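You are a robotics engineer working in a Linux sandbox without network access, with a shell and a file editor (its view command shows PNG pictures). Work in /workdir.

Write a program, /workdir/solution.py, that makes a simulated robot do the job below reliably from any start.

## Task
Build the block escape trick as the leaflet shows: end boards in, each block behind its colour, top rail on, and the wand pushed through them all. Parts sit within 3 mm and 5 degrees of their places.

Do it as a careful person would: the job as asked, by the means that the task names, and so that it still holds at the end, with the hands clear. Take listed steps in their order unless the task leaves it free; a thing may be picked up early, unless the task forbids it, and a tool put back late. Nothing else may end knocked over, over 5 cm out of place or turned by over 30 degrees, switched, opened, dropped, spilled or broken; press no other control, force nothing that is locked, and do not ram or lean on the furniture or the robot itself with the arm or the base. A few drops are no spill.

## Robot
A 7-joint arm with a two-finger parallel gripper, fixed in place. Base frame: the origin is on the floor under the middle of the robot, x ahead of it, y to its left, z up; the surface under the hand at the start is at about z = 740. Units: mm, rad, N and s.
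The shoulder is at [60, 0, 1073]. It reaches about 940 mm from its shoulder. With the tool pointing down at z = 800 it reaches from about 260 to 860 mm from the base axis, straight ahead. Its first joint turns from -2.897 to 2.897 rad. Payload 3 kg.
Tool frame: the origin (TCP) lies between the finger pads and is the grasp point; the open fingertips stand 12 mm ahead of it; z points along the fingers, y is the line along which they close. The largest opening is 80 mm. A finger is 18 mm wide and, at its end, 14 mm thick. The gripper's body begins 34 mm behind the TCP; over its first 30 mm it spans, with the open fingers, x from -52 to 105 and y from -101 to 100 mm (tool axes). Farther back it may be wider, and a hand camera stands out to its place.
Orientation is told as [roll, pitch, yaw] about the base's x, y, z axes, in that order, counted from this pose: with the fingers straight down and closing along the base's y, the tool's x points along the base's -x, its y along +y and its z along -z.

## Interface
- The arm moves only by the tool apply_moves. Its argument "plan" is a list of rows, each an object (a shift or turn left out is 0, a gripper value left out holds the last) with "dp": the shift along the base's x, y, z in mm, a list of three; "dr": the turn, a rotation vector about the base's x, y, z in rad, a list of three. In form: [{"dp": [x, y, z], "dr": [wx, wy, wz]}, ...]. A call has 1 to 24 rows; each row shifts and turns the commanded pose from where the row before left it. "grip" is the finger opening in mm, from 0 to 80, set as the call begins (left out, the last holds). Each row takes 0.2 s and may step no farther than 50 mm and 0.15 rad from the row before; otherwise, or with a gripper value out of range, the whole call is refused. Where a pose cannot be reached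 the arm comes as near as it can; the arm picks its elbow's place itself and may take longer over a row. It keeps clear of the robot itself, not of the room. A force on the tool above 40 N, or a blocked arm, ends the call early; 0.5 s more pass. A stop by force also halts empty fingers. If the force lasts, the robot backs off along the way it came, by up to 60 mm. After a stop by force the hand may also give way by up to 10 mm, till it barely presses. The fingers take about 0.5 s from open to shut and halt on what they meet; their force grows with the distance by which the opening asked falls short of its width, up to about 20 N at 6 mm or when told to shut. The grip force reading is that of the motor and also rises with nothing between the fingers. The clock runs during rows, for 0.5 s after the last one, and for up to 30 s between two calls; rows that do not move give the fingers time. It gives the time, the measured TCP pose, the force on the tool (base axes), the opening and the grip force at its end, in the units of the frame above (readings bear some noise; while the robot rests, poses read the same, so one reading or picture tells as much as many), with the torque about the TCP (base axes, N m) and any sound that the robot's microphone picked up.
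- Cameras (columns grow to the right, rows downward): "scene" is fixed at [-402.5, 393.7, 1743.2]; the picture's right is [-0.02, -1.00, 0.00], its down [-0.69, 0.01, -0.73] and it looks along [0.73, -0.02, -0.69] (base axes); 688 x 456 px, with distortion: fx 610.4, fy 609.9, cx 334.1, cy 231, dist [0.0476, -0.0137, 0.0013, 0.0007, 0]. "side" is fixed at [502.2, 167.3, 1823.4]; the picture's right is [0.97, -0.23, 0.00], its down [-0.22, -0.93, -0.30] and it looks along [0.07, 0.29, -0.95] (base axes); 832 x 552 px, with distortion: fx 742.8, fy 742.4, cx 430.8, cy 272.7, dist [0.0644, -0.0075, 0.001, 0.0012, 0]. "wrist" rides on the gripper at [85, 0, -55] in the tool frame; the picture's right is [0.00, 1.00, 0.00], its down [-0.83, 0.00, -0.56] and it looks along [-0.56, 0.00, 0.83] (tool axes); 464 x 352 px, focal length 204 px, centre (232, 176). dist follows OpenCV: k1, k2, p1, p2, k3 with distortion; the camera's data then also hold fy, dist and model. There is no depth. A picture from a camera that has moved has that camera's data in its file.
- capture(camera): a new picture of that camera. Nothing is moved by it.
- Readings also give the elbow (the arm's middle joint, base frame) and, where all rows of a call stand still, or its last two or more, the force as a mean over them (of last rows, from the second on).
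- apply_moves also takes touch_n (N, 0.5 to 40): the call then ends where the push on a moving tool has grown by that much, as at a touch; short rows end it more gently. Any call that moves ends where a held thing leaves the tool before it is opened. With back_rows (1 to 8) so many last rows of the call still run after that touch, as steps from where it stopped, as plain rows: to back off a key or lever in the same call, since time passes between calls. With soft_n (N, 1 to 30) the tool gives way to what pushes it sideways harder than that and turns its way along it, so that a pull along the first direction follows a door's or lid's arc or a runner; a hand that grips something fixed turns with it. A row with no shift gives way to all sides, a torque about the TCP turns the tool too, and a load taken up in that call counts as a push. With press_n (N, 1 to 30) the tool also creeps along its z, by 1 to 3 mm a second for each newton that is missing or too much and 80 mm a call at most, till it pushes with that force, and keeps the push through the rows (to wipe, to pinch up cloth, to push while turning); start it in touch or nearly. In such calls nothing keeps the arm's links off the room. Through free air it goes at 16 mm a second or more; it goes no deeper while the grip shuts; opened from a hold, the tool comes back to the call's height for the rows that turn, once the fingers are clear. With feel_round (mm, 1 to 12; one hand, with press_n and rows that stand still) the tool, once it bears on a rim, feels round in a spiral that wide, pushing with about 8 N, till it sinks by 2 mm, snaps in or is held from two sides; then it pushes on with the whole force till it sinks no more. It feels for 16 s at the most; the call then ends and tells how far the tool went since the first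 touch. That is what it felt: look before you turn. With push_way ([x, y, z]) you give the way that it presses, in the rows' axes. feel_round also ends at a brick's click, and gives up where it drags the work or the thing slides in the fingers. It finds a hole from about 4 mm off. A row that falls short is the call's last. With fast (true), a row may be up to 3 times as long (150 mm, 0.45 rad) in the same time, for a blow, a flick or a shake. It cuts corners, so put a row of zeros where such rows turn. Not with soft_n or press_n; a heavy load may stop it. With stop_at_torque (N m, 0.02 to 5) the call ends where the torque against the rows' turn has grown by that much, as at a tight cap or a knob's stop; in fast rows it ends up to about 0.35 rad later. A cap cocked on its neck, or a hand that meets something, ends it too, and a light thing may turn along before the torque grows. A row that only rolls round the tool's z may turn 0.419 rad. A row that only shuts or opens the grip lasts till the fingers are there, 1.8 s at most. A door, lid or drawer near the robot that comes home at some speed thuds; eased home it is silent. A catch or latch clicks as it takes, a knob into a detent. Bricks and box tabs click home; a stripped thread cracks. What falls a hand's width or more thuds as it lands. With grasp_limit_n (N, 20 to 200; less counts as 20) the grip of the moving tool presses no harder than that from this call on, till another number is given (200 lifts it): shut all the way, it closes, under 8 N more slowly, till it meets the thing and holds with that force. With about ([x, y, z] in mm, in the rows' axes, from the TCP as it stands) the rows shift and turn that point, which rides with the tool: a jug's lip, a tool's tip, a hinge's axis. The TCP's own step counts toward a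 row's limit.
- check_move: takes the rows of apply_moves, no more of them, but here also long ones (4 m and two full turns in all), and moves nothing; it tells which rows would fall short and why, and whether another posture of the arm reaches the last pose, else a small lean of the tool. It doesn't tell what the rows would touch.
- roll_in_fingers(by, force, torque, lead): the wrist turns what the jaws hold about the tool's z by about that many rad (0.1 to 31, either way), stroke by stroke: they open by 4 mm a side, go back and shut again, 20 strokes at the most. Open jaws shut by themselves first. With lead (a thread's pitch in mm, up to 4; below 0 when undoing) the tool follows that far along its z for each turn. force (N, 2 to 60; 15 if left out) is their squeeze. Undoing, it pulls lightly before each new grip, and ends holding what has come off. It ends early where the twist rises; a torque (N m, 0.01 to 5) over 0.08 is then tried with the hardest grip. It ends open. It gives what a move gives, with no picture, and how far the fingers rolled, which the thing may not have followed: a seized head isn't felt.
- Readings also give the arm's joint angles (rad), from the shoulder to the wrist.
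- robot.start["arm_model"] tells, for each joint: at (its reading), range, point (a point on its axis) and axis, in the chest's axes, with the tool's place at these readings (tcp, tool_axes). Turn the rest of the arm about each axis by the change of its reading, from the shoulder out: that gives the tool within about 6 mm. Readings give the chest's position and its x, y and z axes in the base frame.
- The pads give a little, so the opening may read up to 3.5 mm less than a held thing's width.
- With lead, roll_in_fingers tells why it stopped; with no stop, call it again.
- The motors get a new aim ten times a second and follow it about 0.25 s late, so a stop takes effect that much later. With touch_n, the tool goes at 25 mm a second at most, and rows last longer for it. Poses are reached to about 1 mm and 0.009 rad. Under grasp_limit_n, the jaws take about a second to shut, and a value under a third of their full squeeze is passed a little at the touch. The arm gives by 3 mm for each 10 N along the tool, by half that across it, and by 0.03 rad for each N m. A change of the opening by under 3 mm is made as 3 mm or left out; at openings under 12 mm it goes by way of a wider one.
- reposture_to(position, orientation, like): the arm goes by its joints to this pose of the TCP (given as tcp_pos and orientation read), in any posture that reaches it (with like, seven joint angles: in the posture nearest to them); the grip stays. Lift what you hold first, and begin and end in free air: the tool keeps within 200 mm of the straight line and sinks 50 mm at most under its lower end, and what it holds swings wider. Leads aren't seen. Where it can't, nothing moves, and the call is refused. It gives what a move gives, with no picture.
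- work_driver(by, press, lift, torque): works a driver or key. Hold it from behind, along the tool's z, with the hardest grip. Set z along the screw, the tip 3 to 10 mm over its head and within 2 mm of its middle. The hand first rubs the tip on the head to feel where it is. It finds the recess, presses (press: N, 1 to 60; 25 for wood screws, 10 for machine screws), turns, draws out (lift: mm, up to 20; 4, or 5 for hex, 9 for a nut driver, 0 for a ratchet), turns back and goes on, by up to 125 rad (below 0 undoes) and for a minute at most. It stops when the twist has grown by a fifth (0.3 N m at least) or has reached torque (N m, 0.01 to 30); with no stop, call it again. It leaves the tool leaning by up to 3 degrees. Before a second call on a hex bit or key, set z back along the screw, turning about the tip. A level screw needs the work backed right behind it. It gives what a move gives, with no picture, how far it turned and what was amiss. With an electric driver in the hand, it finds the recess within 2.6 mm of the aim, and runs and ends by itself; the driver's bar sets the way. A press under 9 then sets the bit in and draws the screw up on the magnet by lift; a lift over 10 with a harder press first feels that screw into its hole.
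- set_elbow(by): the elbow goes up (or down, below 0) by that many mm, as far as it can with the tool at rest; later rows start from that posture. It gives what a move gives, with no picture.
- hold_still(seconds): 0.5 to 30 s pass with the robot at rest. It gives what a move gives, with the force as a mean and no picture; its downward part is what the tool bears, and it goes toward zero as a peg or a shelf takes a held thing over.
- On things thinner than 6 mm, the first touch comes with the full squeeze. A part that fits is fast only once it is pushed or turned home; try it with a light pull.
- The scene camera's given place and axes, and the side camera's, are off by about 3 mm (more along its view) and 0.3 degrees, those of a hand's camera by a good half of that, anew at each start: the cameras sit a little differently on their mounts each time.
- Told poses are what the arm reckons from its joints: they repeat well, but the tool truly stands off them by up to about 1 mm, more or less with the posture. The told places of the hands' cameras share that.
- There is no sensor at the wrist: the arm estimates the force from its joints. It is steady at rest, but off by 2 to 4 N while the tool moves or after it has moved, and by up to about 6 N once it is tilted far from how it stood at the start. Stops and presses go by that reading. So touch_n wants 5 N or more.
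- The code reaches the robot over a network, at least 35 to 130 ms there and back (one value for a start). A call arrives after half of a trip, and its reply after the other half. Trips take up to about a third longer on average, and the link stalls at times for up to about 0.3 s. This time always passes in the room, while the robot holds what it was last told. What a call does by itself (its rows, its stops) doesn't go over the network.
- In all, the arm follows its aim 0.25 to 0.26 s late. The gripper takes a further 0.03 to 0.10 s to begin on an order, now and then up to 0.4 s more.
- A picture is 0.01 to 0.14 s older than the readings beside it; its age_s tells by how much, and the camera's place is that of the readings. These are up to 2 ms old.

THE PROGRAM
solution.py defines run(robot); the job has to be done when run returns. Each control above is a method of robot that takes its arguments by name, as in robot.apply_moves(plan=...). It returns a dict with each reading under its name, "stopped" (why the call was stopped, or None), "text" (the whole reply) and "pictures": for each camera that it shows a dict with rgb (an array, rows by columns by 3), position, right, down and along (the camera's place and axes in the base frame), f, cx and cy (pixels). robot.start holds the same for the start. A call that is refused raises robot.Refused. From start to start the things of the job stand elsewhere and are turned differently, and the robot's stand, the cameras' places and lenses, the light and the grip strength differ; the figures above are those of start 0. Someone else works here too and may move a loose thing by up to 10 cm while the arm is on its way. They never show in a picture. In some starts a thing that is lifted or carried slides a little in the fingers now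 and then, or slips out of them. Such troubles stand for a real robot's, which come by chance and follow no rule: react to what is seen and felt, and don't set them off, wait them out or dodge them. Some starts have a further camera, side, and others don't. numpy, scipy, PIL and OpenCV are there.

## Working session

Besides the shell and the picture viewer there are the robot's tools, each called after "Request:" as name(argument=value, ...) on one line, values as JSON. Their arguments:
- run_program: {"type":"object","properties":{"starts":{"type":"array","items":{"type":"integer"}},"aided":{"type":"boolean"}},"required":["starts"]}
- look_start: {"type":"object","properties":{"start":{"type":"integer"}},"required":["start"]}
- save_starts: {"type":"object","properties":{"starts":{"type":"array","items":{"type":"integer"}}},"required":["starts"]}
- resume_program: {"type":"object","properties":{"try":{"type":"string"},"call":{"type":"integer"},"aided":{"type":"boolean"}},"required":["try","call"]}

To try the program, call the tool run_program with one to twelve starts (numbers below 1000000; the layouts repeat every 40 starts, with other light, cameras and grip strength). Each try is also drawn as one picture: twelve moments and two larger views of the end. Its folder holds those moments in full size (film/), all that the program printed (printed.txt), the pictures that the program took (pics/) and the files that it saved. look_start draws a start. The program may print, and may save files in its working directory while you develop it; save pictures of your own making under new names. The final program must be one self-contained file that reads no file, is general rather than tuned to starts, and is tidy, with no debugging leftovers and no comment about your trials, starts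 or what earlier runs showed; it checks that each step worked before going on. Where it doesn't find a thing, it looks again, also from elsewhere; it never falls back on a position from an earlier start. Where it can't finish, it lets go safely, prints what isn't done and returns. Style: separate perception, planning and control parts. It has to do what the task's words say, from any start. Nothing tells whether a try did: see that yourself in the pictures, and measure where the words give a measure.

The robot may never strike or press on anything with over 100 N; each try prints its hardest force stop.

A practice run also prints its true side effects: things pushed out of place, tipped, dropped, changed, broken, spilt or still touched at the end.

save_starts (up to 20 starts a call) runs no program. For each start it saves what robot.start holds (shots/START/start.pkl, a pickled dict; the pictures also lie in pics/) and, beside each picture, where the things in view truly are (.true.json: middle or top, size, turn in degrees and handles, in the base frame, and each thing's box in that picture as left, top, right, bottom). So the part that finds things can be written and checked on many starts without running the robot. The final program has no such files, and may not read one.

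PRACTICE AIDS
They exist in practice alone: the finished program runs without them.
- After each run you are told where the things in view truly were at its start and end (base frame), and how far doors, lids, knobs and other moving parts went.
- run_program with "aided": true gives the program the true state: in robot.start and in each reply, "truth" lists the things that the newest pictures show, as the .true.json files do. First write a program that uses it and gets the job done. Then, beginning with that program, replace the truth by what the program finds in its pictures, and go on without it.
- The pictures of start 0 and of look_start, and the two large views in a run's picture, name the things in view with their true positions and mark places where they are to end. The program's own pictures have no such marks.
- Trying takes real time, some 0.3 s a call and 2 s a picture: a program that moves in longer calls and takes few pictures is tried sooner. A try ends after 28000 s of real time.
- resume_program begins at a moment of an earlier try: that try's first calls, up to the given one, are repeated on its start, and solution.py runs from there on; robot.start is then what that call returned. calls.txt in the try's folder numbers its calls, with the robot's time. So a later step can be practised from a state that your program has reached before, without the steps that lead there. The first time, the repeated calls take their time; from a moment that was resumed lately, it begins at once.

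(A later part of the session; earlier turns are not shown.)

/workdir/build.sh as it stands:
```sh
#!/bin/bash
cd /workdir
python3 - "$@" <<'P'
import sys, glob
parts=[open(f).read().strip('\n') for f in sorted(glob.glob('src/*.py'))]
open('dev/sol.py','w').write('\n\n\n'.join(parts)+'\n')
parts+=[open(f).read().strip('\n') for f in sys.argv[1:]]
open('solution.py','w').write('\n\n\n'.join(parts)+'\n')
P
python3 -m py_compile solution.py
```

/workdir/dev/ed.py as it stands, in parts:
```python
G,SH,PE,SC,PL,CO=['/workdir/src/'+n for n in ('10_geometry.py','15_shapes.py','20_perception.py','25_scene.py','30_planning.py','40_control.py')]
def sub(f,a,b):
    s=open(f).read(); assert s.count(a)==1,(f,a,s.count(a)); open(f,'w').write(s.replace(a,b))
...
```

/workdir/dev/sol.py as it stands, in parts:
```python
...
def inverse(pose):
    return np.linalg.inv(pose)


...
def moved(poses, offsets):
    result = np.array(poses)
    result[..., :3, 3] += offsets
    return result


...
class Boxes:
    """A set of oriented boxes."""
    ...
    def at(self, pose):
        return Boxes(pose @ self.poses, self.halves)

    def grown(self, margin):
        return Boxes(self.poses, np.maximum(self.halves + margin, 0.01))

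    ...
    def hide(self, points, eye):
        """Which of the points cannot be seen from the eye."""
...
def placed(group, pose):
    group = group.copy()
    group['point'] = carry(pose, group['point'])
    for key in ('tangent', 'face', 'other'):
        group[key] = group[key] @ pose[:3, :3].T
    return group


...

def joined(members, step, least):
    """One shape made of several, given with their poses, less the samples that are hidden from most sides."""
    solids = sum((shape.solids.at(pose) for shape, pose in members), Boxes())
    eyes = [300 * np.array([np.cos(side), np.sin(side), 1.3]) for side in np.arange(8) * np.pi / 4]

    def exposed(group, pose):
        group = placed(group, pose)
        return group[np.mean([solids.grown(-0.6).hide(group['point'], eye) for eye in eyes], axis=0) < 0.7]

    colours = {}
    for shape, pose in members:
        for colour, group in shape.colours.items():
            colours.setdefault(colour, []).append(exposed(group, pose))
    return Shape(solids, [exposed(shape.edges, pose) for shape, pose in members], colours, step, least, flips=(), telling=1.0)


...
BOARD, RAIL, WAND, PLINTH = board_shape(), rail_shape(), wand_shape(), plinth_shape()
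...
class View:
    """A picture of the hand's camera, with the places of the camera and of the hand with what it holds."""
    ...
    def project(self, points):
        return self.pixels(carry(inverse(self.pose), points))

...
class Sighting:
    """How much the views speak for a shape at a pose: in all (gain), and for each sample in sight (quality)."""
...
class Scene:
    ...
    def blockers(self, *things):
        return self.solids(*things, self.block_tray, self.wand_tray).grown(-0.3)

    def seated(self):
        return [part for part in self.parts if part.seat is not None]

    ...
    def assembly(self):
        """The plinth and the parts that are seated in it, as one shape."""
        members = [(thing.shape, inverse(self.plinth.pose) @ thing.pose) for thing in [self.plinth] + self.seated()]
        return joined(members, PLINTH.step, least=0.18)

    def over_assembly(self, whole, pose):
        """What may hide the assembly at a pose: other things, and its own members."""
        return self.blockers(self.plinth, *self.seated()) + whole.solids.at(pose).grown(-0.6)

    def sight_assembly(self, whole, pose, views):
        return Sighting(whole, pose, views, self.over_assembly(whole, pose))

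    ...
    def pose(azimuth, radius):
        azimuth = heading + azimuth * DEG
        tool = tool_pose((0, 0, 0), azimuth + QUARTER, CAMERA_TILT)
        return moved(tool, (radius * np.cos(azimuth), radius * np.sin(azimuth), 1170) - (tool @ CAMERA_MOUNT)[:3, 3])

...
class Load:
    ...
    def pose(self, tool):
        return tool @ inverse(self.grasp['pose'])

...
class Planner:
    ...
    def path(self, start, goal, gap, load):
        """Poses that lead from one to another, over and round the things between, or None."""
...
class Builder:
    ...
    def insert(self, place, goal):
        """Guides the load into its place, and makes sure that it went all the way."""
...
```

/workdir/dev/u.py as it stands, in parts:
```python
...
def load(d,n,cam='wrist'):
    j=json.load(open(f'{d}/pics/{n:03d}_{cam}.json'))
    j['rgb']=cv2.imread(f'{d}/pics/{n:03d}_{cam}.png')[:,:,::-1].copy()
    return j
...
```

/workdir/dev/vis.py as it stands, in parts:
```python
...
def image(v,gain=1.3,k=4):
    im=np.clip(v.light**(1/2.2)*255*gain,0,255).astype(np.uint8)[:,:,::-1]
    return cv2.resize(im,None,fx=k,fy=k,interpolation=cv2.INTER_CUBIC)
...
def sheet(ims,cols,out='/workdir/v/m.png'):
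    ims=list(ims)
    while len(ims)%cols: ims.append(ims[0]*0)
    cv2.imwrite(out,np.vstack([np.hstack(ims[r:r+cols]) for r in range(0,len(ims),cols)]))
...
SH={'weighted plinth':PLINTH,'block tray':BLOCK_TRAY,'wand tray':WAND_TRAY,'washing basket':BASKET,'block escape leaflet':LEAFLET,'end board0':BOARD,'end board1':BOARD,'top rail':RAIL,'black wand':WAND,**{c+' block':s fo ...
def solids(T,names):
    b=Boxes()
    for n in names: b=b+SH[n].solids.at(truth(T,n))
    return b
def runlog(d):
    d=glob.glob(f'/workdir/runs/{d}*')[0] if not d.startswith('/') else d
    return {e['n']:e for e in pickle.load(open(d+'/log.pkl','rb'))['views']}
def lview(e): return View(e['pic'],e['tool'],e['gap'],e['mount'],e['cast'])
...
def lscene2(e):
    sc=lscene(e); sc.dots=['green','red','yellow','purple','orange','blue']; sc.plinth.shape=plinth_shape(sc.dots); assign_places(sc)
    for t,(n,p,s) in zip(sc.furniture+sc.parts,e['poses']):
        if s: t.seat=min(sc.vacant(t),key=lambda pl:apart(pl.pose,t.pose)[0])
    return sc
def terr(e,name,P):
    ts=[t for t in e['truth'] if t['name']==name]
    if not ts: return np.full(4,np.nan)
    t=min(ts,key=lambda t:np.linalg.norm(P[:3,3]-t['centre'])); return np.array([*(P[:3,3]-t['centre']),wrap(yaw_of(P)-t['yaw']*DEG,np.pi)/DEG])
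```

View /workdir/v/m.png

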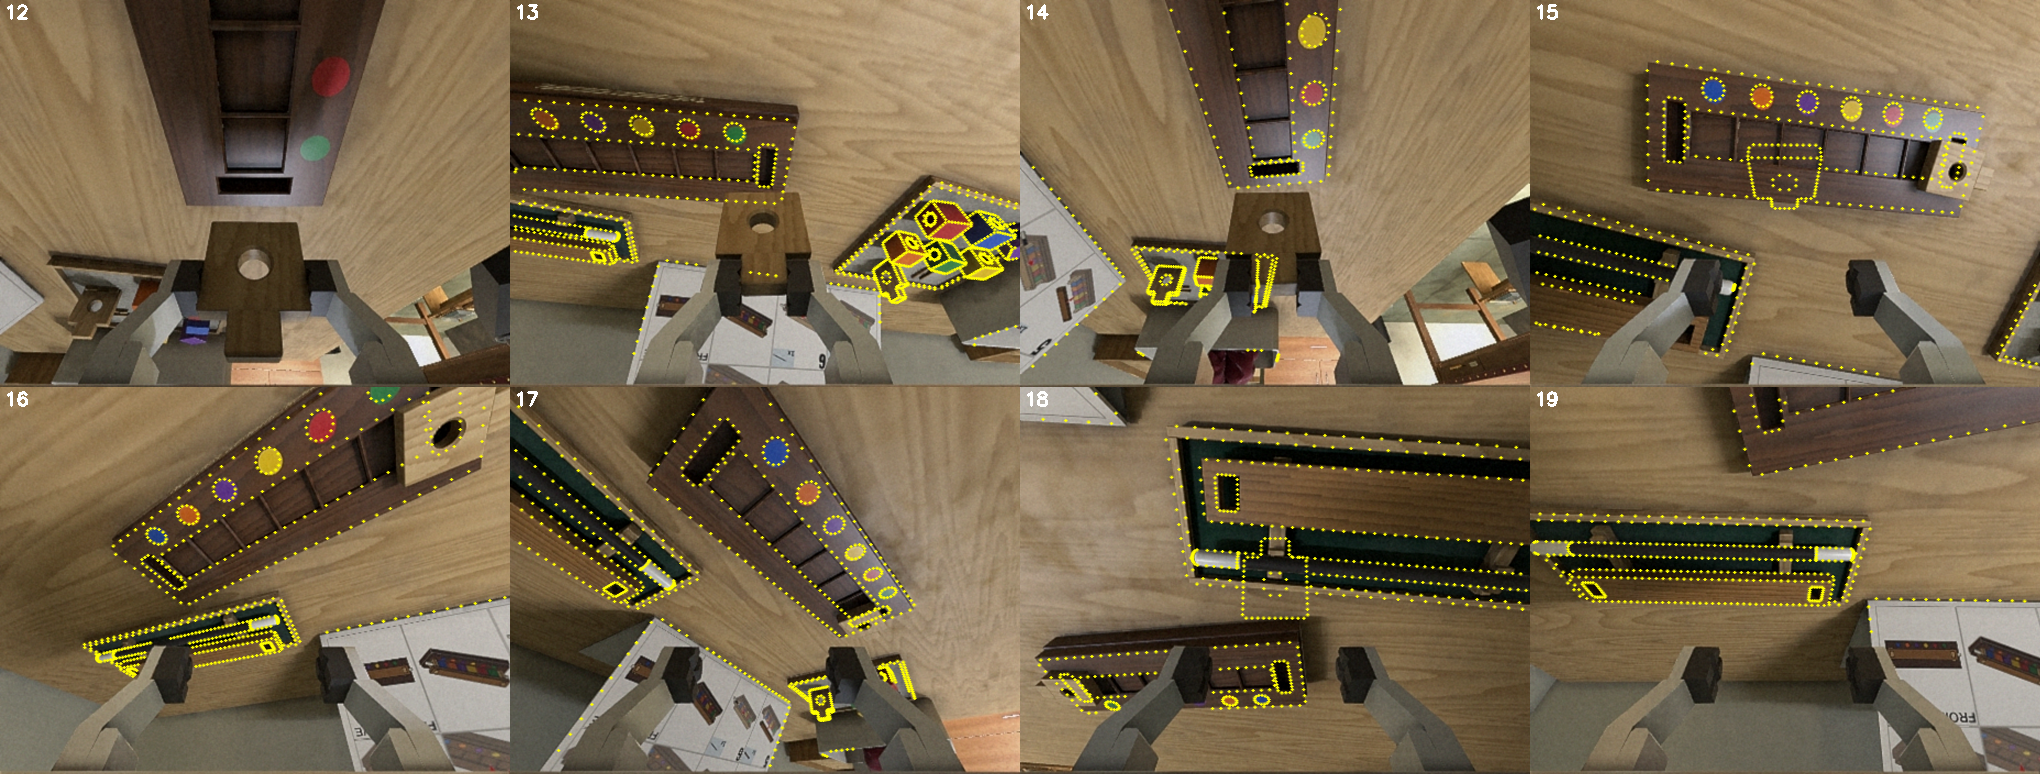

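```bash
cd /workdir && head -90 runs/020_start102/hook.txt | cut -c1-210 | grep -v "SOUND"; cat dev/vis.py | head -80; cat dev/pics.py
```

```text
[13s c9 p4] locate plinth True [619.2 301.2 754.8] q408/0.57 err [-0.8  4.2 -0.2] 0.7
[13s c9 p4] locate block tray True [394.4 641.5 738.7] q153/0.46 
[13s c9 p4] locate wand tray True [872.  281.9 740. ] q85/0.39 
[13s c9 p4] locate basket True [222.8 835.3 740. ] q50/0.67 err [ -3.2   1.3 -42. ] 0.2
[13s c9 p4] locate leaflet True [643.4 614.3 741.4] q48/0.67 
[44s c18 p8] calibrate True [ 0.1 -1.2 -0.6] [ 0.1  0.1 -0.1] err [-0.5  1.8  0. ] 0.4
[44s c18 p8] locate top rail True [887.5 295.1 762.2] q132/0.57 err [-1.5  3.1  0.2] 0.5
[44s c18 p8] locate wand True [851.2 262.  762. ] q142/0.45 err [-0.8  3.   0. ] 0.4
[54s c22 p10] locate yellow block True [351.1 686.9 762.3] q155/0.57 err [-0.9 -0.1  0.3] 1.2
[54s c22 p10] locate red block True [390.5 546.3 762.3] q124/0.52 err [-0.5  0.3  0.3] 2.0
[54s c22 p10] locate green block True [394.7 637.7 762.7] q133/0.52 err [-1.3 -0.3  0.7] -0.1
[54s c22 p10] locate blue block True [346.9 595.4 762.3] q74/0.34 err [-1.1  0.4  0.3] 0.5
[54s c22 p10] locate orange block True [438.  588.7 762.6] q156/0.56 err [-1.   0.7  0.6] 0.2
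[54s c22 p10] locate purple block True [311.1 641.9 762.4] q100/0.39 err [ 0.1 -0.1  0.4] -0.8
[54s c22 p10] locate end board True [418.1 712.  774.9] q63/0.29 err [-0.9 -0.   0.9] 1.0
[54s c22 p10] locate end board True [470.8 652.3 775.1] q57/0.22 err [-1.2  0.3  1.1] 0.8
[70s c24 p11]   track end board True [ 0.2 -0.6 -0.6] [-0.   0.2  0.2] q50/0.41 err [-0.6  0.5  0.4] 1.2 
[70s c24 p11] locate green block False   
[75s c27 p11] SEIZE end board w44 gap58 at [-0.5  0.   6. ] r797 tw69 p-10 ro-0 read 43.6 off [0.1 0.  0.1] [0.  0.1 0. ]
[81s c31 p12]   held end board True [ 0.2 -0.5 -0.2] [ 0.2  0.2 -0. ] q41/0.45 err [-0.4  1.7 -0.4] 0.5
[81s c31 p12]   plinth True [0.2 0.5 0.1] [-0.  0.  0.] q0.43 err [-0.   2.1  0.1] 0.5
[84s c33 p12]    STOP stopped in row 7: the held thing left the tool; the commanded pose is now the measured one [] [525.6, 365.3, 814.8] [-0.4, -3.0, 1.5] 31.5 [0.524, 0.548, 0.115, 2.014, 0.178, 0.639, -2.042
[84s c33 p12] SETBACK in insert : the end board slipped out felt [ 0.   0.4 -7.9] [0.2 0.2 0. ] [-0.4, -3.0, 1.5] gap 31.5
[85s c34 p12] HUNT end board
[92s c38 p14] locate end board True [662.6 302.  797.3] q30/0.43 err [114.6 -45.  -66.7] -84.4 tilt4
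[107s c40 p15]   track end board False [0. 0. 0.] [ 0.  0. -0.] q-25/-0.24 err [133.6 -72.   21.3] 89.6 tilt90 
[107s c40 p15] SETBACK in approach : the end board is not where it was 
[107s c40 p15] HUNT end board
[113s c44 p17] locate end board True [792.1 319.7 778.3] q38/0.34 err [263.1 -54.3   2.3] 77.8 tilt90
[130s c46 p18]   track end board False [ 0.  0. -0.] [-0. -0. -0.] q-22/-0.22 err [263.1 -54.3   2.3] 77.8 tilt90 
[130s c46 p18] SETBACK in approach : the end board is not where it was 
[130s c46 p18] HUNT end board
[139s c51 p20] locate blue block False   
[139s c51 p20] locate end board False   
[154s c55 p22] locate blue block False   
[154s c55 p22] locate end board False   
[181s c61 p24] locate end board False   
[198s c65 p26] locate green block True [378.9 655.1 760. ] q17/0.30 err [-17.1  17.1  -2. ] -9.6
[198s c65 p26] locate blue block False   
[198s c65 p26] locate purple block False   
[198s c65 p26] locate end board False   
[225s c70 p28] locate end board True [768.4 392.8 768.2] q40/0.36 err [239.4  18.8  -7.8] -10.7 tilt90
[267s c74 p29]   track top rail True [-0.4  0.3  0.3] [-0.   0.  -0.1] q92/0.57 err [-1.4  2.6  0.5] 0.4 
[267s c74 p29] locate end board False   
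[277s c77 p29] SEIZE top rail w40 gap46 at [109.4   1.8   7.7] r841 tw-76 p-10 ro13 read 38.5 off [ 0.6  0.  -0.9] [ 0.   0.1 -0. ]
[285s c81 p30]   held top rail True [-0.7 -0.4 -0.5] [-0.2  0.1  0. ] q38/0.42 err [-1.2  0.9  0.4] 0.5
[290s c84 p30] INSERT r540 tw7 p-10 ro13 spare end [ 0.5  0.8 -3.3] [-0.2 -0.  -0.3] None [1.0, -0.1, 0.1]
[296s c88 p31]   track end board False [-0.  0.  0.] [ 0.  0. -0.] q-7/-0.08 err [239.4  18.8  -7.8] -10.7 tilt90 
[296s c88 p31] SETBACK in approach : the end board is not where it was 
[296s c88 p31] HUNT end board
[302s c92 p33] locate end board True [728.1 488.  762.6] q39/0.26 err [199.1 114.  -13.4] 78.1 tilt90
[302s c92 p33] SETBACK in carry_on : there is no way to take hold of the end board 
[302s c92 p33] HUNT end board
[317s c96 p35] locate green block True [393.5 639.6 761.5] q22/0.25 err [-2.5  1.6 -0.5] -88.8
[317s c96 p35] locate end board False   
[335s c101 p37] locate green block False   
[335s c101 p37] locate end board False   
[351s c105 p39] locate end board True [544.8 559.  773.5] q38/0.38 err [ 72.8 -93.   -0.5] 1.1
[369s c108 p40]   track end board False [ 0. -0.  0.] [-0. -0. -0.] q-11/-0.09 err [ 72.8 -93.   -0.5] 1.1 
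[369s c108 p40] SETBACK in approach : the end board is not where it was 
[369s c108 p40] HUNT end board
[374s c112 p42] locate end board False   
[390s c116 p44] locate end board False   
[408s c120 p46] locate end board True [528.5 375.  776.6] q117/0.54 err [-0.5  1.   0.6] -79.9 tilt90
[424s c122 p47]   track end board True [-0.3  0.1  0. ] [0.  0.  0.1] q58/0.55 err [-0.5  1.1  0.4] -77.7 tilt90 
[432s c125 p48]   track end board True [-0.1 -0.1 -0. ] [-0.1 -0.1  0.1] q73/0.61 err [-0.5  1.   0.3] -80.1 tilt90 
[438s c128 p48] SEIZE end board w44 gap58 at [13.  0.  3.] r601 tw-81 p1 ro1 read 43.1 off [ 0.7  0.  -0. ] [0.  0.2 0. ]
[446s c132 p49]   held end board True [-2.6 -0.3 -0.7] [0.4 2.3 0.3] q42/0.40 err [-0.3  1.2 -0.3] -8.9 tilt88
[451s c135 p49]      touch [-1.4  0.  -2.7] [ 0.2 -0.1  0.1] [0.4, -0.5, 1.7]
[451s c135 p49] INSERT r506 tw33 p-2 ro0 spare end [ 0.3 -0.1 -1.4] [-0.1 -0.1  0.2] touch [0.4, -0.5, 1.7]
[456s c139 p50]   track end board True [-0.   0.2 -0.2] [ 0.5 -0.  -0. ] q31/0.28 err [-0.9  1.6  0.1] -48.8 tilt90 
[461s c142 p50] SEIZE end board w44 gap58 at [10.6  0.  10.5] r504 tw34 p-35 ro-0 read 43.3 off [-0.4  0.   0.1] [0.  0.3 0. ]
[468s c146 p51]   held end board True [ 0.8 -0.1 -0. ] [ 0.1  0.4 -0.2] q9/0.18 err [-0.5  0.9 -0.9] 0.4
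[468s c146 p51]   plinth True [-1.7  1.2 -0.7] [ 0.   0.  -0.4] q0.62 err [-0.7  2.  -0.6] 0.0
[473s c149 p51]      touch [ 2.6  0.4 -1.7] [0.  0.  0.1] [1.2, -0.3, 3.2]
[473s c149 p51] INSERT r591 tw105 p55 ro-0 mouth [ 0.  -0.1  0.3] [0.  0.  0.1] -> [ 0.  -0.1  0.3] [0.  0.  0.1] n0 end [ 0.1 -0.4  0.7] [ 0.1 -0.  -0. ] touch [1.2, -0.3, 3.2]
[476s c152 p52]   plinth True [ 1.   0.2 -0.1] [ 0.   0.  -0.2] q0.60 err [ 0.2  1.6 -0.7] -0.2
[476s c152 p52]   track end board True [-0.5 -0.2  0.4] [ 0.   0.  -0.6] q38/0.42 err [-0.2  0.9 -0.2] -0.8 SEAT [-0.5 -0.2  0.4] [ 0.   0.  -0.6]
[480s c154 p53]   track end board True [ 0.2 -0.3 -0.1] [-0.1 -0.1 -0.3] q31/0.38 err [-1.1  0.6  1.1] 0.6 
[485s c157 p53] SEIZE end board w12 gap26 at [0. 0. 9.] r772 tw-16 p0 ro0 read 11.9 off [-0.5  0.   0.5] [0.  0.3 0. ]
[491s c161 p54]   held end board True [ 0.  -0.4 -0.6] [ 0.3 -0.   0. ] q21/0.40 err [-0.4  1.6  0.4] -0.4
[491s c161 p54]   plinth True [-0.6  0.2  0.3] [ 0. -0. -0.] q0.66 err [-0.2  2.1 -0.4] -0.2
[498s c165 p54]      touch [-0.5 -0.2 -3.3] [-0.2  0.3 -0. ] [0.4, -0.5, 1.6]
[498s c165 p54] INSERT r694 tw34 p-0 ro0 mouth [-0.7 -0.   0.6] [-0.1  0.2  0.3] -> [-0.7 -0.   0.3] [-0.1  0.2 -0.2] n1 end [0.1 0.1 1. ] [-0.2  0.1  0.2] touch [0.4, -0.5, 1.6]
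[500s c168 p55]   plinth True [ 0.2 -0.5 -0.8] [ 0.  0. -0.] q0.62 err [-0.4  1.5 -1.2] -0.2
[500s c168 p55]   track end board True [-0.5  0.3 -0.2] [0.  0.1 1.1] q30/0.43 err [-0.8  1.7 -1.5] 0.9 SEAT [-0.5  0.3 -0.2] [0.  0.1 1.1]
[505s c170 p56]   track yellow block True [-0.  -0.4 -0.2] [0.  0.  1.1] q51/0.44 err [-1.1  0.2  0. ] 2.3 
[510s c173 p56] SEIZE yellow block w32 gap41 at [0. 0. 9.] r746 tw72 p-0 ro0 read 31.9 off [0.1 0.  0.2] [ 0.  -0.3  0. ]
[517s c177 p57]   held yellow block True [-0.2 -1.   0.1] [ 0.1 -0.1 -0. ] q54/0.60 err [-0.7  1.7 -0.3] 1.1
[517s c177 p57]   plinth True [0.3 0.9 1.4] [ 0. -0. -0.] q0.50 err [0.4 2.1 0.2] -0.2
import sys; sys.path.insert(0,'/workdir/dev')
import json, pickle, glob, re
from sol import *
def old(d,n,gap=80,mount=np.eye(4)):
    j=json.load(open(f'{d}/pics/{n:03d}_wrist.json')); j['rgb']=cv2.imread(f'{d}/pics/{n:03d}_wrist.png')[:,:,::-1].copy()
    cam=frame(j['right'],j['down'],j['along'],j['position']); tool=cam@inverse(CAMERA_MOUNT)
    return View(j,tool,gap,mount)
def tpose(t): return upright(*t['centre'],t['yaw']*DEG)
def image(v,gain=1.3,k=4):
    im=np.clip(v.light**(1/2.2)*255*gain,0,255).astype(np.uint8)[:,:,::-1]
    return cv2.resize(im,None,fx=k,fy=k,interpolation=cv2.INTER_CUBIC)
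def overlay(v,shape,pose,im=None,k=4,gain=1.3,col=(0,255,255),blockers=Boxes()):
    if im is None: im=image(v,gain,k)
    c=Contour(shape,pose,v,blockers,2)
    for p in c.pixels: cv2.circle(im,tuple(np.round(((p+0.5)*k-0.5)*16).astype(int).tolist()),16,col,-1,cv2.LINE_AA,4)
    return im,c
def crop(v,shape,pose,size=400,gain=1.3,blockers=Boxes(),text=''):
    px=v.project(shape.solids.at(pose).corners()); px=np.clip(px,0,v.size); lo,hi=px.min(0),px.max(0)
    m=(lo+hi)/2; h=max((hi-lo).max()/2*1.25,12); k=size/(2*h)
    M=np.array([[k,0,size/2-k*m[0]],[0,k,size/2-k*m[1]]])
    im=cv2.warpAffine(np.clip(v.light**(1/2.2)*255*gain,0,255).astype(np.uint8)[:,:,::-1].copy(),M,(size,size),flags=cv2.INTER_CUBIC)
    c=Contour(shape,pose,v,blockers,2)
    for p in c.pixels: cv2.circle(im,tuple(np.round((M@[*p,1])*16).astype(int).tolist()),20,(0,255,255),-1,cv2.LINE_AA,4)
    cv2.putText(im,text,(3,14),0,0.5,(255,255,255),1)
    return im
def sheet(ims,cols,out='/workdir/v/m.png'):
    ims=list(ims)
    while len(ims)%cols: ims.append(ims[0]*0)
    cv2.imwrite(out,np.vstack([np.hstack(ims[r:r+cols]) for r in range(0,len(ims),cols)]))
np.set_printoptions(precision=2,suppress=True,linewidth=170)
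def dataset(which=None):
    for f in sorted(glob.glob('/workdir/runs/008_*/log.pkl')):
        s=int(re.search(r'start(\d+)',f).group(1))
        if which and s not in which: continue
        d=pickle.load(open(f,'rb')); T={}
        for l in d['log']:
            for k,t in enumerate(l['truth']):
                n=t['name']
                if 'yaw' not in t: continue
                if n=='end board': n+=str(k%2)
                T[n]=tpose(t)
        yield s,[(l['tag'],View(l['pic'],l['tool'],l['gap'],np.eye(4))) for l in d['log'] if l['cam']=='wrist'],T
def truth(T,n):
    P=T[n].copy()
    if 'tray' in n or 'basket' in n or 'leaflet' in n: P[2,3]=TABLE
    if 'leaflet' in n: P=P@shift(y=-96.5)
    return P
SH={'weighted plinth':PLINTH,'block tray':BLOCK_TRAY,'wand tray':WAND_TRAY,'washing basket':BASKET,'block escape leaflet':LEAFLET,'end board0':BOARD,'end board1':BOARD,'top rail':RAIL,'black wand':WAND,**{c+' block':s for c,s in BLOCKS.items()}}
def solids(T,names):
    b=Boxes()
    for n in names: b=b+SH[n].solids.at(truth(T,n))
    return b
def runlog(d):
    d=glob.glob(f'/workdir/runs/{d}*')[0] if not d.startswith('/') else d
    return {e['n']:e for e in pickle.load(open(d+'/log.pkl','rb'))['views']}
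def lview(e): return View(e['pic'],e['tool'],e['gap'],e['mount'],e['cast'])
def lscene(e):
    sc=Scene(); sc.mount,sc.cast=e['mount'],e['cast']
    for t,(n,p,s) in zip(sc.furniture+sc.parts,e['poses']): t.pose=p
    if e['load']:
        c=[t for t in sc.parts if t.name==e['load'][0]]
        P=e['tool']@inverse(e['load'][1])
        t=c[0] if len(c)==1 else min(c,key=lambda t:[s for n,p,s in e['poses']][(sc.furniture+sc.parts).index(t)]*1e4+apart(t.pose,P)[0])
        t.pose=P; sc.held=t
    return sc
def lscene2(e):
    sc=lscene(e); sc.dots=['green','red','yellow','purple','orange','blue']; sc.plinth.shape=plinth_shape(sc.dots); assign_places(sc)
    for t,(n,p,s) in zip(sc.furniture+sc.parts,e['poses']):
        if s: t.seat=min(sc.vacant(t),key=lambda pl:apart(pl.pose,t.pose)[0])
    return sc
def terr(e,name,P):
    ts=[t for t in e['truth'] if t['name']==name]
    if not ts: return np.full(4,np.nan)
    t=min(ts,key=lambda t:np.linalg.norm(P[:3,3]-t['centre'])); return np.array([*(P[:3,3]-t['centre']),wrap(yaw_of(P)-t['yaw']*DEG,np.pi)/DEG])
from vis import *
L=runlog(sys.argv[1]); k=float(sys.argv[2]); cols=int(sys.argv[3]); ims=[]
for n in sys.argv[4:]:
    o=n.endswith('o'); n=int(n.rstrip('o')); e=L[n]; v=lview(e); im=image(v,1.0,k)
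    if o:
        sc=lscene(e)
        for t in sc.furniture+sc.parts:
            if t.pose is not None and carry(inverse(v.pose),t.pose[:3,3])[2]>20: overlay(v,t.shape,t.pose,im,k,blockers=sc.blockers(t))
    cv2.putText(im,str(n),(4,18),0,0.6,(255,255,255),2); ims.append(im)
sheet(ims,cols)
```

```bash
cd /workdir && python3 - <<'P'
import pickle
L=pickle.load(open('runs/020_start102/log.pkl','rb'))
for n,name,k,r in L['calls']:
    if 31<=n<=40: print(n,name,r['finger_gap'],r['grip_force'],r['tcp_pos'],k.get('grip'))
P
ls runs/019_start95 runs/020_start102; for s in 101 102 103 104 105 107; do echo $s; grep -n "STAGE" runs/020_start$s/hook.txt | cut -c1-130 | head -8; done
```

```text
32 apply_moves 43.6 34.2 [525.0, 366.5, 836.6] None
33 apply_moves 31.5 33.9 [525.6, 365.3, 814.8] None
34 apply_moves 19.1 34.3 [525.5, 366.2, 834.7] None
35 apply_moves 19.1 34.2 [509.1, 341.5, 893.1] None
37 apply_moves 19.1 34.2 [548.6, 347.1, 892.9] None
39 apply_moves 58.3 0.1 [687.0, 329.6, 870.7] 58.0
runs/019_start95:
calls.txt
film
film.png
hook.txt
log.pkl
pics
printed.txt
solution.py

runs/020_start102:
calls.txt
film
film.png
hook.txt
log.pkl
pics
printed.txt
solution.py
101
111:[330s c192 p47]    STAGE  sight 0 [ 0.  0.  0.  0. -0. -0. -0. -0. -0.] err [ 3.2 -3.5  0.9] 0.6 [-0.2, -1.5, -2.2]
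112:[334s c194 p48]    STAGE  sight 0 [ 0.  0.  0.  0.  0.  0.  0.  0. -0.] err [ 3.2 -3.5  0.9] 0.6 [-1.5, -0.1, -0.6]
113:[338s c196 p49]    STAGE  sight 0 [0. 0. 0. 0. 0. 0. 0. 0. 0.] err [ 3.2 -3.5  0.9] 0.6 [-0.2, -1.7, -2.3]
114:[342s c198 p50]    STAGE  sight 0 [-0. -0. -0. -0. -0. -0. -0.  0.  0.] err [ 3.2 -3.5  0.9] 0.6 [0.1, 0.6, -3.2]
115:[345s c200 p51]    STAGE  sight 1 [-0. -0. -0. -0. -0. -0. -0. -0. -0.] err [ 3.2 -3.5  0.9] 0.6 [-0.6, 1.2, -2.7]
102
163:[730s c315 p85]    STAGE  sight 0 [-0. -0. -0. -0. -0. -0. -0. -1. -1.] err [-29.1  24.    0.3] 0.9 [-3.3, 3.5, 0.8]
164:[734s c317 p86]    STAGE  sight 0 [-0. -0. -0. -0.  0.  0.  0.  0. -0.] err [-60.1  48.    0.3] 1.9 [-4.6, 3.6, 1.2]
165:[738s c319 p87]    STAGE  sight 0 [-0. -1. -1. -0. -0. -0. -0. -1. -0.] err [-91.1  71.    0.3] 2.9 [-5.2, 5.1, 0.2]
103
110:[333s c194 p45]    STAGE  sight 0 [0. 0. 0. 0. 0. 0. 0. 0. 0.] err [ 0.3 -1.6 -0.4] -0.1 [-0.5, 1.3, 1.8]
114:[347s c204 p47]    STAGE  sight 0 [0. 0. 0. 0. 0. 0. 0. 0. 0.] err [ 0.3 -1.6 -0.3] -0.1 [-1.0, 0.3, -0.2]
115:[350s c206 p48]    STAGE  sight 0 [0. 0. 0. 0. 0. 0. 0. 0. 0.] err [ 0.3 -1.6 -0.3] -0.1 [1.2, 1.9, 0.1]
116:[354s c208 p49]    STAGE  sight 0 [-0. -0. -0.  0.  0.  0.  0.  0.  0.] err [ 0.3 -1.6 -0.3] -0.1 [-1.0, -0.6, 1.6]
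104
135:[444s c246 p58]    STAGE  sight 0 [-0. -0. -0. -0. -0. -0. -0. -0. -0.] err [0.4 1.2 0.2] 0.1 [0.5, -1.8, -0.3]
136:[448s c248 p59]    STAGE  sight 0 [-0. -0. -0. -0. -0. -0. -0. -0. -0.] err [0.4 1.2 0.2] 0.1 [-0.8, 0.7, 0.1]
137:[452s c250 p60]    STAGE  sight 0 [ 0.  0.  0.  0.  0.  0.  0.  0. -0.] err [0.4 1.2 0.2] 0.1 [-0.1, -0.3, -0.4]
139:[454s c252 p61]    STAGE  sight 0 [ 0.  0.  0.  0.  0.  0.  0.  0. -0.] err [ 1.4 -0.8  0.2] 0.1 [0.1, 0.5, 0.3]
143:[470s c263 p63]    STAGE  sight 0 [-0. -0. -0. -0. -0. -0. -0. -0. -0.] err [ 1.4 -0.8  0.1] 0.1 [-0.6, -0.2, -2.0]
144:[474s c265 p64]    STAGE  sight 0 [0. 0. 0. 0. 0. 0. 0. 0. 0.] err [ 1.4 -0.8  0.1] 0.1 [-0.7, -0.7, 1.5]
145:[478s c267 p65]    STAGE  sight 0 [0. 0. 0. 0. 0. 0. 0. 0. 0.] err [ 1.4 -0.8  0.1] 0.1 [-0.2, 0.0, -1.1]
146:[482s c269 p66]    STAGE  sight 0 [-0. -0. -0. -0.  0.  0.  0.  0.  0.] err [ 1.4 -0.8  0.1] 0.1 [-0.7, 0.6, 0.8]
105
113:[410s c210 p53]    STAGE  sight 0 [-0. -0. -0. -0. -0. -0. -0. -0. -0.] err [-0.9 -5.2  0.9] 0.5 [1.7, -0.6, -0.2]
114:[414s c212 p54]    STAGE  sight 0 [ 0.  0. -0. -0. -0. -0. -0. -0. -0.] err [-0.9 -5.2  0.9] 0.5 [0.6, -0.6, -0.8]
115:[418s c214 p55]    STAGE  sight 0 [0. 0. 0. 0. 0. 0. 0. 0. 0.] err [-0.9 -5.2  0.9] 0.5 [-1.1, -1.6, -1.1]
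116:[422s c216 p56]    STAGE  sight 0 [0. 0. 0. 0. 0. 0. 0. 0. 0.] err [-0.9 -5.2  0.9] 0.5 [1.2, -0.6, -1.5]
117:[426s c218 p57]    STAGE  sight 0 [ 0.  0.  0. -0. -0. -0. -0. -0.  0.] err [-0.9 -5.2  0.9] 0.5 [-0.2, 0.4, 1.0]
107
110:[327s c187 p43]    STAGE  sight 0 [-0. -0. -0. -0. -0. -0. -0.  0. -0.] err [-0.8 -0.3 -0. ] -0.2 [-1.4, -2.1, 0.0]
115:[342s c197 p45]    STAGE  sight 0 [0. 0. 0. 0. 0. 0. 0. 0. 0.] err [-0.8 -0.3 -0.2] -0.2 [-0.7, -1.0, 1.5]
116:[346s c199 p46]    STAGE  sight 0 [0. 0. 0. 0. 0. 0. 0. 0. 0.] err [-0.8 -0.3 -0.2] -0.2 [-1.1, -1.3, -0.3]
117:[350s c201 p47]    STAGE  sight 0 [0. 0. 0. 0. 0. 0. 0. 0. 0.] err [-0.8 -0.3 -0.2] -0.2 [-1.0, -1.1, -0.1]
118:[354s c203 p48]    STAGE  sight 0 [0. 0. 0. 0. 0. 0. 0. 0. 0.] err [-0.8 -0.3 -0.2] -0.2 [-0.2, -1.7, 0.5]
119:[358s c205 p49]    STAGE  sight 0 [ 0.  0.  0.  0. -0. -0. -0. -0.  0.] err [-0.8 -0.3 -0.2] -0.2 [-1.7, -1.6, -0.4]
```

```bash
cd /workdir && python3 - <<'P'
import sys; sys.path.insert(0,'dev')
from vis import *
ims=[]
for run,ns in (('020_start102',(84,85,86,87)),('020_start101',(46,47,48,49)),('020_start105',(52,53,54,55)),('020_start107',(44,45,46,47))):
    L=runlog(run)
    for n in ns:
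        v=lview(L[n]); im=image(v,1.2,1)
        im=cv2.resize(im[190:352,112:352],None,fx=2,fy=2,interpolation=cv2.INTER_CUBIC)
        cv2.putText(im,run[-3:]+' '+str(n),(4,18),0,0.6,(255,255,255),2); ims.append(im)
sheet(ims,4)
P
```

```text
(no output)
```

View /workdir/v/m.png

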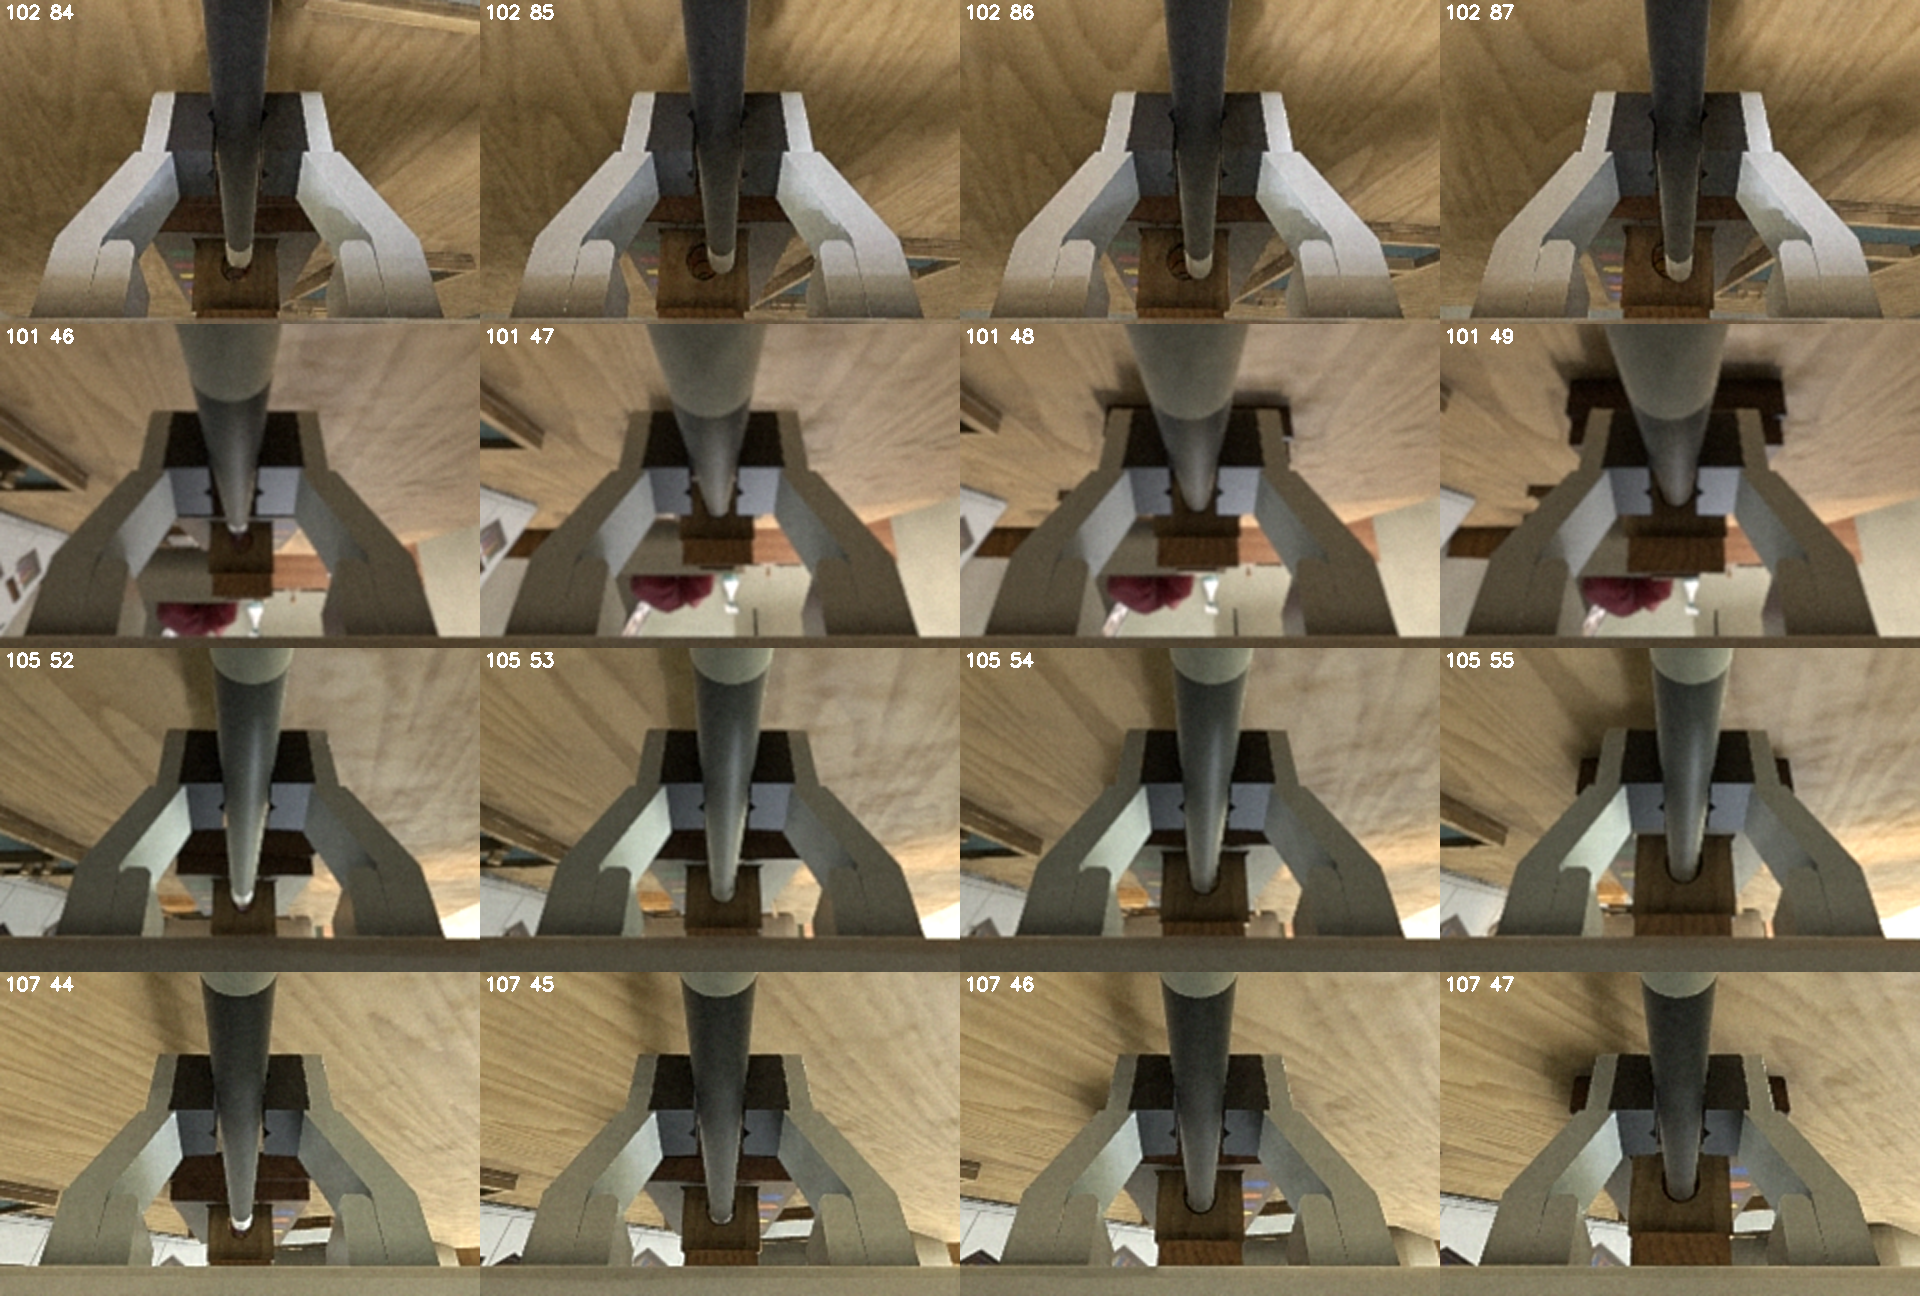

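```bash
cd /workdir && cat > dev/t47.py <<'P'
from vis import *
ims=[]
for run,ns in (('020_start102',(85,86)),('020_start101',(47,48)),('020_start105',(53,54)),('020_start107',(45,46))):
    L=runlog(run)
    for n in ns:
        e=L[n]; sc=lscene2(e); v=lview(e); im=image(v,1.2,4)
        m=cv2.resize(v.free,None,fx=4,fy=4,interpolation=cv2.INTER_NEAREST)
        im[m==0]=im[m==0]*0.6+np.array([100,0,0])
        whole=sc.assembly(); S=sc.sight_assembly(whole,sc.plinth.pose,[v])
        b=min(sc.boards,key=lambda b:np.linalg.norm(b.pose[:3,3]-v.eye))
        for p in v.project(placed(BOARD.edges,b.pose)['point']): cv2.circle(im,tuple(((p+.5)*4).astype(int).tolist()),1,(0,255,255),-1)
        vh=View(e['pic'],e['tool'],e['gap'],e['mount'],e['cast'],WAND.solids.at(inverse(e['load'][1])))
        print(run,n,S.sight,S.gain,sc.sight_assembly(whole,sc.plinth.pose,[vh]).sight,Sighting(BOARD,b.pose,[v],Boxes()).sight,Sighting(BOARD,b.pose,[vh],Boxes()).sight,Sighting(BOARD,b.pose,[vh],sc.blockers(b,sc.wand)).sight)
        im=im[4*250:,4*172:4*292].copy()
        cv2.putText(im,run[-3:]+' '+str(n),(4,18),0,0.6,(255,255,255),2); ims.append(im)
sheet(ims,4)
P
cd dev && python3 t47.py
```

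```text
020_start102 85 0.10933761298656464 -0.01604740694632971 0.10933761298656464 34.890625 15.115234375 10.537109375
020_start102 86 0.0 -0.09964853489606751 0.0 27.53077983856201 12.227069854736328 3.9150390625
020_start101 47 0.0 0.0 0.0 48.4765625 18.0390625 9.7890625
020_start101 48 0.0 0.0 0.0 42.53125 15.25 7.0
020_start105 53 0.0 -0.2638428590064379 0.0 43.875 13.78125 11.53125
020_start105 54 0.0 -0.21604667598441374 0.0 39.15625 10.1875 10.1875
020_start107 45 0.0 0.0 0.0 47.96875 16.25 15.375
020_start107 46 0.0 0.0 0.0 46.1875 15.90625 7.90625
```

```bash
cd /workdir/dev && cat > t48.py <<'P'
from vis import *
L=runlog('020_start107'); e=L[45]; sc=lscene2(e)
w=sc.assembly()
print(len(w.edges),(w.edges['radius']>0).sum(),sum(len(t.shape.edges) for t in [sc.plinth]+sc.seated()),{k:len(v) for k,v in w.colours.items()},w.colour_worth)
P
python3 t48.py; ls; ls ../runs | tr '\n' ' '
```

```text
132 0 1784 {'walnut': 24, 'green': 21, 'red': 21, 'yellow': 21, 'purple': 21, 'orange': 21, 'blue': 21, 'oak': 12, 'teak': 55} 0.6082949308755761
base.py
cal0.npy
cal0.py
calls.py
collect.py
colours.pkl
crops.py
dims.py
droptest.py
e40.py
e41.py
e42.py
e43.py
e44.py
e45.py
e46.py
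e47.py
e48.py
e49.py
e50.py
e51.py
e52.py
e53.py
ed.py
exp_drag.py
exp_near.py
hook.py
hueplot.py
hues.pkl
hues.py
insstat.py
layouts.pkl
layouts.py
m010.npy
meas1.py
miss.py
mont.py
mount5.npy
mount5b.npy
pics.py
plantest.py
sol.py
sol_old.py
summ.py
t1.py
t10.py
t11.py
t12.py
t13.py
t14.py
t15.py
t16.py
t17.py
t18.py
t19.py
t2.py
t20.py
t21.py
t22.py
t23.py
t24.py
t25.py
t26.py
t27.py
t28.py
t29.py
t3.py
t30.py
t31.py
t32.py
t33.py
t34.py
t35.py
t36.py
t37.py
t38.py
t39.py
t4.py
t40.py
t41.py
t42.py
t43.py
t44.py
t45.py
t46.py
t47.py
t48.py
t5.py
t6.py
t7.py
t8.py
t9.py
top.py
u.py
vis.py
wandheld.pkl
003_start5 004_start5 005_start5 006_start5 007_start5 008_start40 008_start41 008_start42 008_start43 008_start44 008_start46 008_start47 008_start48 008_start49 008_start51 008_start54 008_start62 009_start5 010_start5 011_start0 011_start5 012_start0 012_start11 012_start14 012_start22 012_start23 012_start37 013_start23 014_start14 014_start22 014_start23 014_start45 015_start106 015_start108 015_start115 015_start117 015_start80 015_start81 015_start89 015_start91 016_start81 017_start108 017_start81 017_start82 017_start83 017_start84 017_start86 017_start87 017_start89 018_start85 018_start88 018_start89 018_start90 018_start92 018_start93 018_start94 018_start95 019_start100 019_start90 019_start94 019_start95 019_start96 019_start97 019_start98 019_start99 020_start101 020_start102 020_start103 020_start104 020_start105 020_start107 
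```

```bash
cd /workdir && cat dev/ed.py && cp -r src src_ctx8 && cp dev/sol.py dev/sol_old.py && python3 - <<'P'
import sys; sys.path.insert(0,'dev')
from ed import *
sub(SH,"solids.grown(-0.6).hide(group['point'], eye)","solids.grown(-ROUNDING).hide(group['point'], eye)")
sub(SH,"def joined(members, step, least):","ROUNDING = 1.7  # samples on rounded edges lie up to this deep in their solids\n\n\ndef joined(members, step, least):")
sub(SC,"whole.solids.at(pose).grown(-0.6)","whole.solids.at(pose).grown(-ROUNDING)")
P
./build.sh dev/hook.py && cd dev && python3 t48.py && cat > t49.py <<'P'
from vis import *
for run in ('020_start101','020_start102','020_start103','020_start104','020_start105','020_start107'):
    D=pickle.load(open(f'/workdir/runs/{run}/log.pkl','rb')); L=runlog(run); k=0
    for ev in D['events']:
        if ev['kind']!='shove': continue
        e=L[ev['pic']]; sc=lscene2(e); way=ev['way']
        vh=View(e['pic'],e['tool'],e['gap'],e['mount'],e['cast'],WAND.solids.at(inverse(e['load'][1])))
        w=sc.assembly()
        S=[sc.sight_assembly(w,moved(sc.plinth.pose,k*way),[vh]) for k in np.linspace(0,1.25,11)]
        print(run[-3:],ev['pic'],terr(e,'weighted plinth',sc.plinth.pose).round(),'s%.0f'%S[0].sight,np.array([s.gain for s in S]).round().astype(int))
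P
python3 t49.py
```

```text
G,SH,PE,SC,PL,CO=['/workdir/src/'+n for n in ('10_geometry.py','15_shapes.py','20_perception.py','25_scene.py','30_planning.py','40_control.py')]
def sub(f,a,b):
    s=open(f).read(); assert s.count(a)==1,(f,a,s.count(a)); open(f,'w').write(s.replace(a,b))
def between(f,a,b,new):
    s=open(f).read(); assert s.count(a)==1,(f,a,s.count(a)); i=s.index(a); j=s.index(b,i) if b else len(s); open(f,'w').write(s[:i]+new+s[j:])
877 745 1784 {'walnut': 24, 'green': 22, 'red': 22, 'yellow': 21, 'purple': 21, 'orange': 21, 'blue': 21, 'oak': 17, 'teak': 55} 3.9151785714285716
101 47 [ 3. -4.  1.  1.] s108 [31 32 32 33 35 37 36 37 36 35 34]
101 48 [ 3. -4.  1.  1.] s71 [27 27 29 29 31 33 36 35 35 34 33]
101 49 [ 3. -4.  1.  1.] s43 [ 2  0  0 -1 -1 -2 -2 -2 -2 -6 -7]
101 50 [ 3. -4.  1.  1.] s29 [ 0 -1 -3 -3 -5 -6 -7 -7 -8 -9 -9]
101 51 [ 3. -4.  1.  1.] s33 [ 5  6  6  5  6  4  4  2  2  0 -1]
102 85 [-29.  24.   0.   1.] s17 [-1 -3 -4 -3 -3 -1 -2 -4 -5 -6 -7]
102 86 [-60.  48.   0.   2.] s11 [-3 -4 -2 -1 -1  1  1  0 -3 -5 -4]
102 87 [-91.  71.   0.   3.] s20 [-5 -7 -7 -5 -6 -5 -4 -5 -2 -3 -4]
103 45 [ 0. -2. -0. -0.] s3 [ 1  0  0 -1  0  0  0  0 -1 -1 -1]
103 47 [ 0. -2. -0. -0.] s1 [ 0  0  0  0  0  0  0  0 -1 -1 -1]
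103 48 [ 0. -2. -0. -0.] s4 [ 0  1  2  0 -1 -1  0  0  0  0 -1]
103 49 [ 0. -2. -0. -0.] s7 [ 1  1  1  1  0  0  0 -1 -1 -1 -1]
104 58 [0. 1. 0. 0.] s60 [ 0 -1 -2 -3 -4 -1 -2 -2 -2 -2 -2]
104 59 [0. 1. 0. 0.] s55 [-1  0  0 -1  3  2  2  1  0  0 -1]
104 60 [0. 1. 0. 0.] s61 [-5 -6 -7 -7 -7 -8 -6 -5 -5 -6 -6]
104 61 [ 1. -1.  0.  0.] s72 [-5 -4 -2 -1 -2 -2 -2 -2 -3 -4 -5]
104 63 [ 1. -1.  0.  0.] s142 [35 36 36 36 37 37 38 38 39 39 39]
104 64 [ 1. -1.  0.  0.] s132 [37 37 38 39 38 37 37 36 35 34 33]
104 65 [ 1. -1.  0.  0.] s109 [31 31 31 31 34 36 38 39 39 37 36]
104 66 [ 1. -1.  0.  0.] s61 [27 26 25 25 26 30 30 30 30 29 29]
104 67 [ 1. -1.  0.  0.] s37 [20 21 22 23 23 25 25 27 28 28 30]
105 53 [-1. -5.  1.  0.] s10 [-2 -2 -1 -3 -4 -5 -5 -4 -3 -4 -5]
105 54 [-1. -5.  1.  0.] s7 [ 1  1  0 -1 -3 -3 -3 -3 -3 -3 -4]
105 55 [-1. -5.  1.  0.] s20 [-4 -3 -4 -4 -4 -5 -6 -5 -3 -1 -1]
105 56 [-1. -5.  1.  0.] s7 [-1 -3 -4 -4 -4 -4 -4 -6 -7 -8 -7]
105 57 [-1. -5.  1.  0.] s9 [ 3  3  2  2  1  1  0  0 -1 -2 -2]
107 43 [-1. -0. -0. -0.] s14 [8 8 8 7 7 6 6 6 4 3 2]
107 45 [-1. -0. -0. -0.] s21 [ 3  3  3  0 -1 -1 -1 -1 -2 -3 -3]
107 46 [-1. -0. -0. -0.] s26 [ 3  4  1  0 -2 -4 -3 -3 -3 -2 -3]
107 47 [-1. -0. -0. -0.] s10 [-2 -2 -1 -1 -3 -4 -5 -6 -6 -6 -5]
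107 48 [-1. -0. -0. -0.] s2 [ 1  0 -1 -1 -2 -2 -2 -3 -4 -5 -7]
107 49 [-1. -0. -0. -0.] s9 [ 6  5  4  2  2  1  1  0 -1 -1 -1]
```

```bash
cd /workdir && cat runs/019_start95/printed.txt runs/020_start102/printed.txt | cut -c1-400; tail -3 runs/019_start95/calls.txt | cut -c1-300; ls
```

```text
Not finished: the arm was stopped on its way. Not in place: wand.
270 511.8 s apply_moves
271 511.8 s capture
272 512.5 s capture
__pycache__
build.sh
dev
pics
runs
shots
solution.py
src
src_ctx8
start0
tabl.py
v
```

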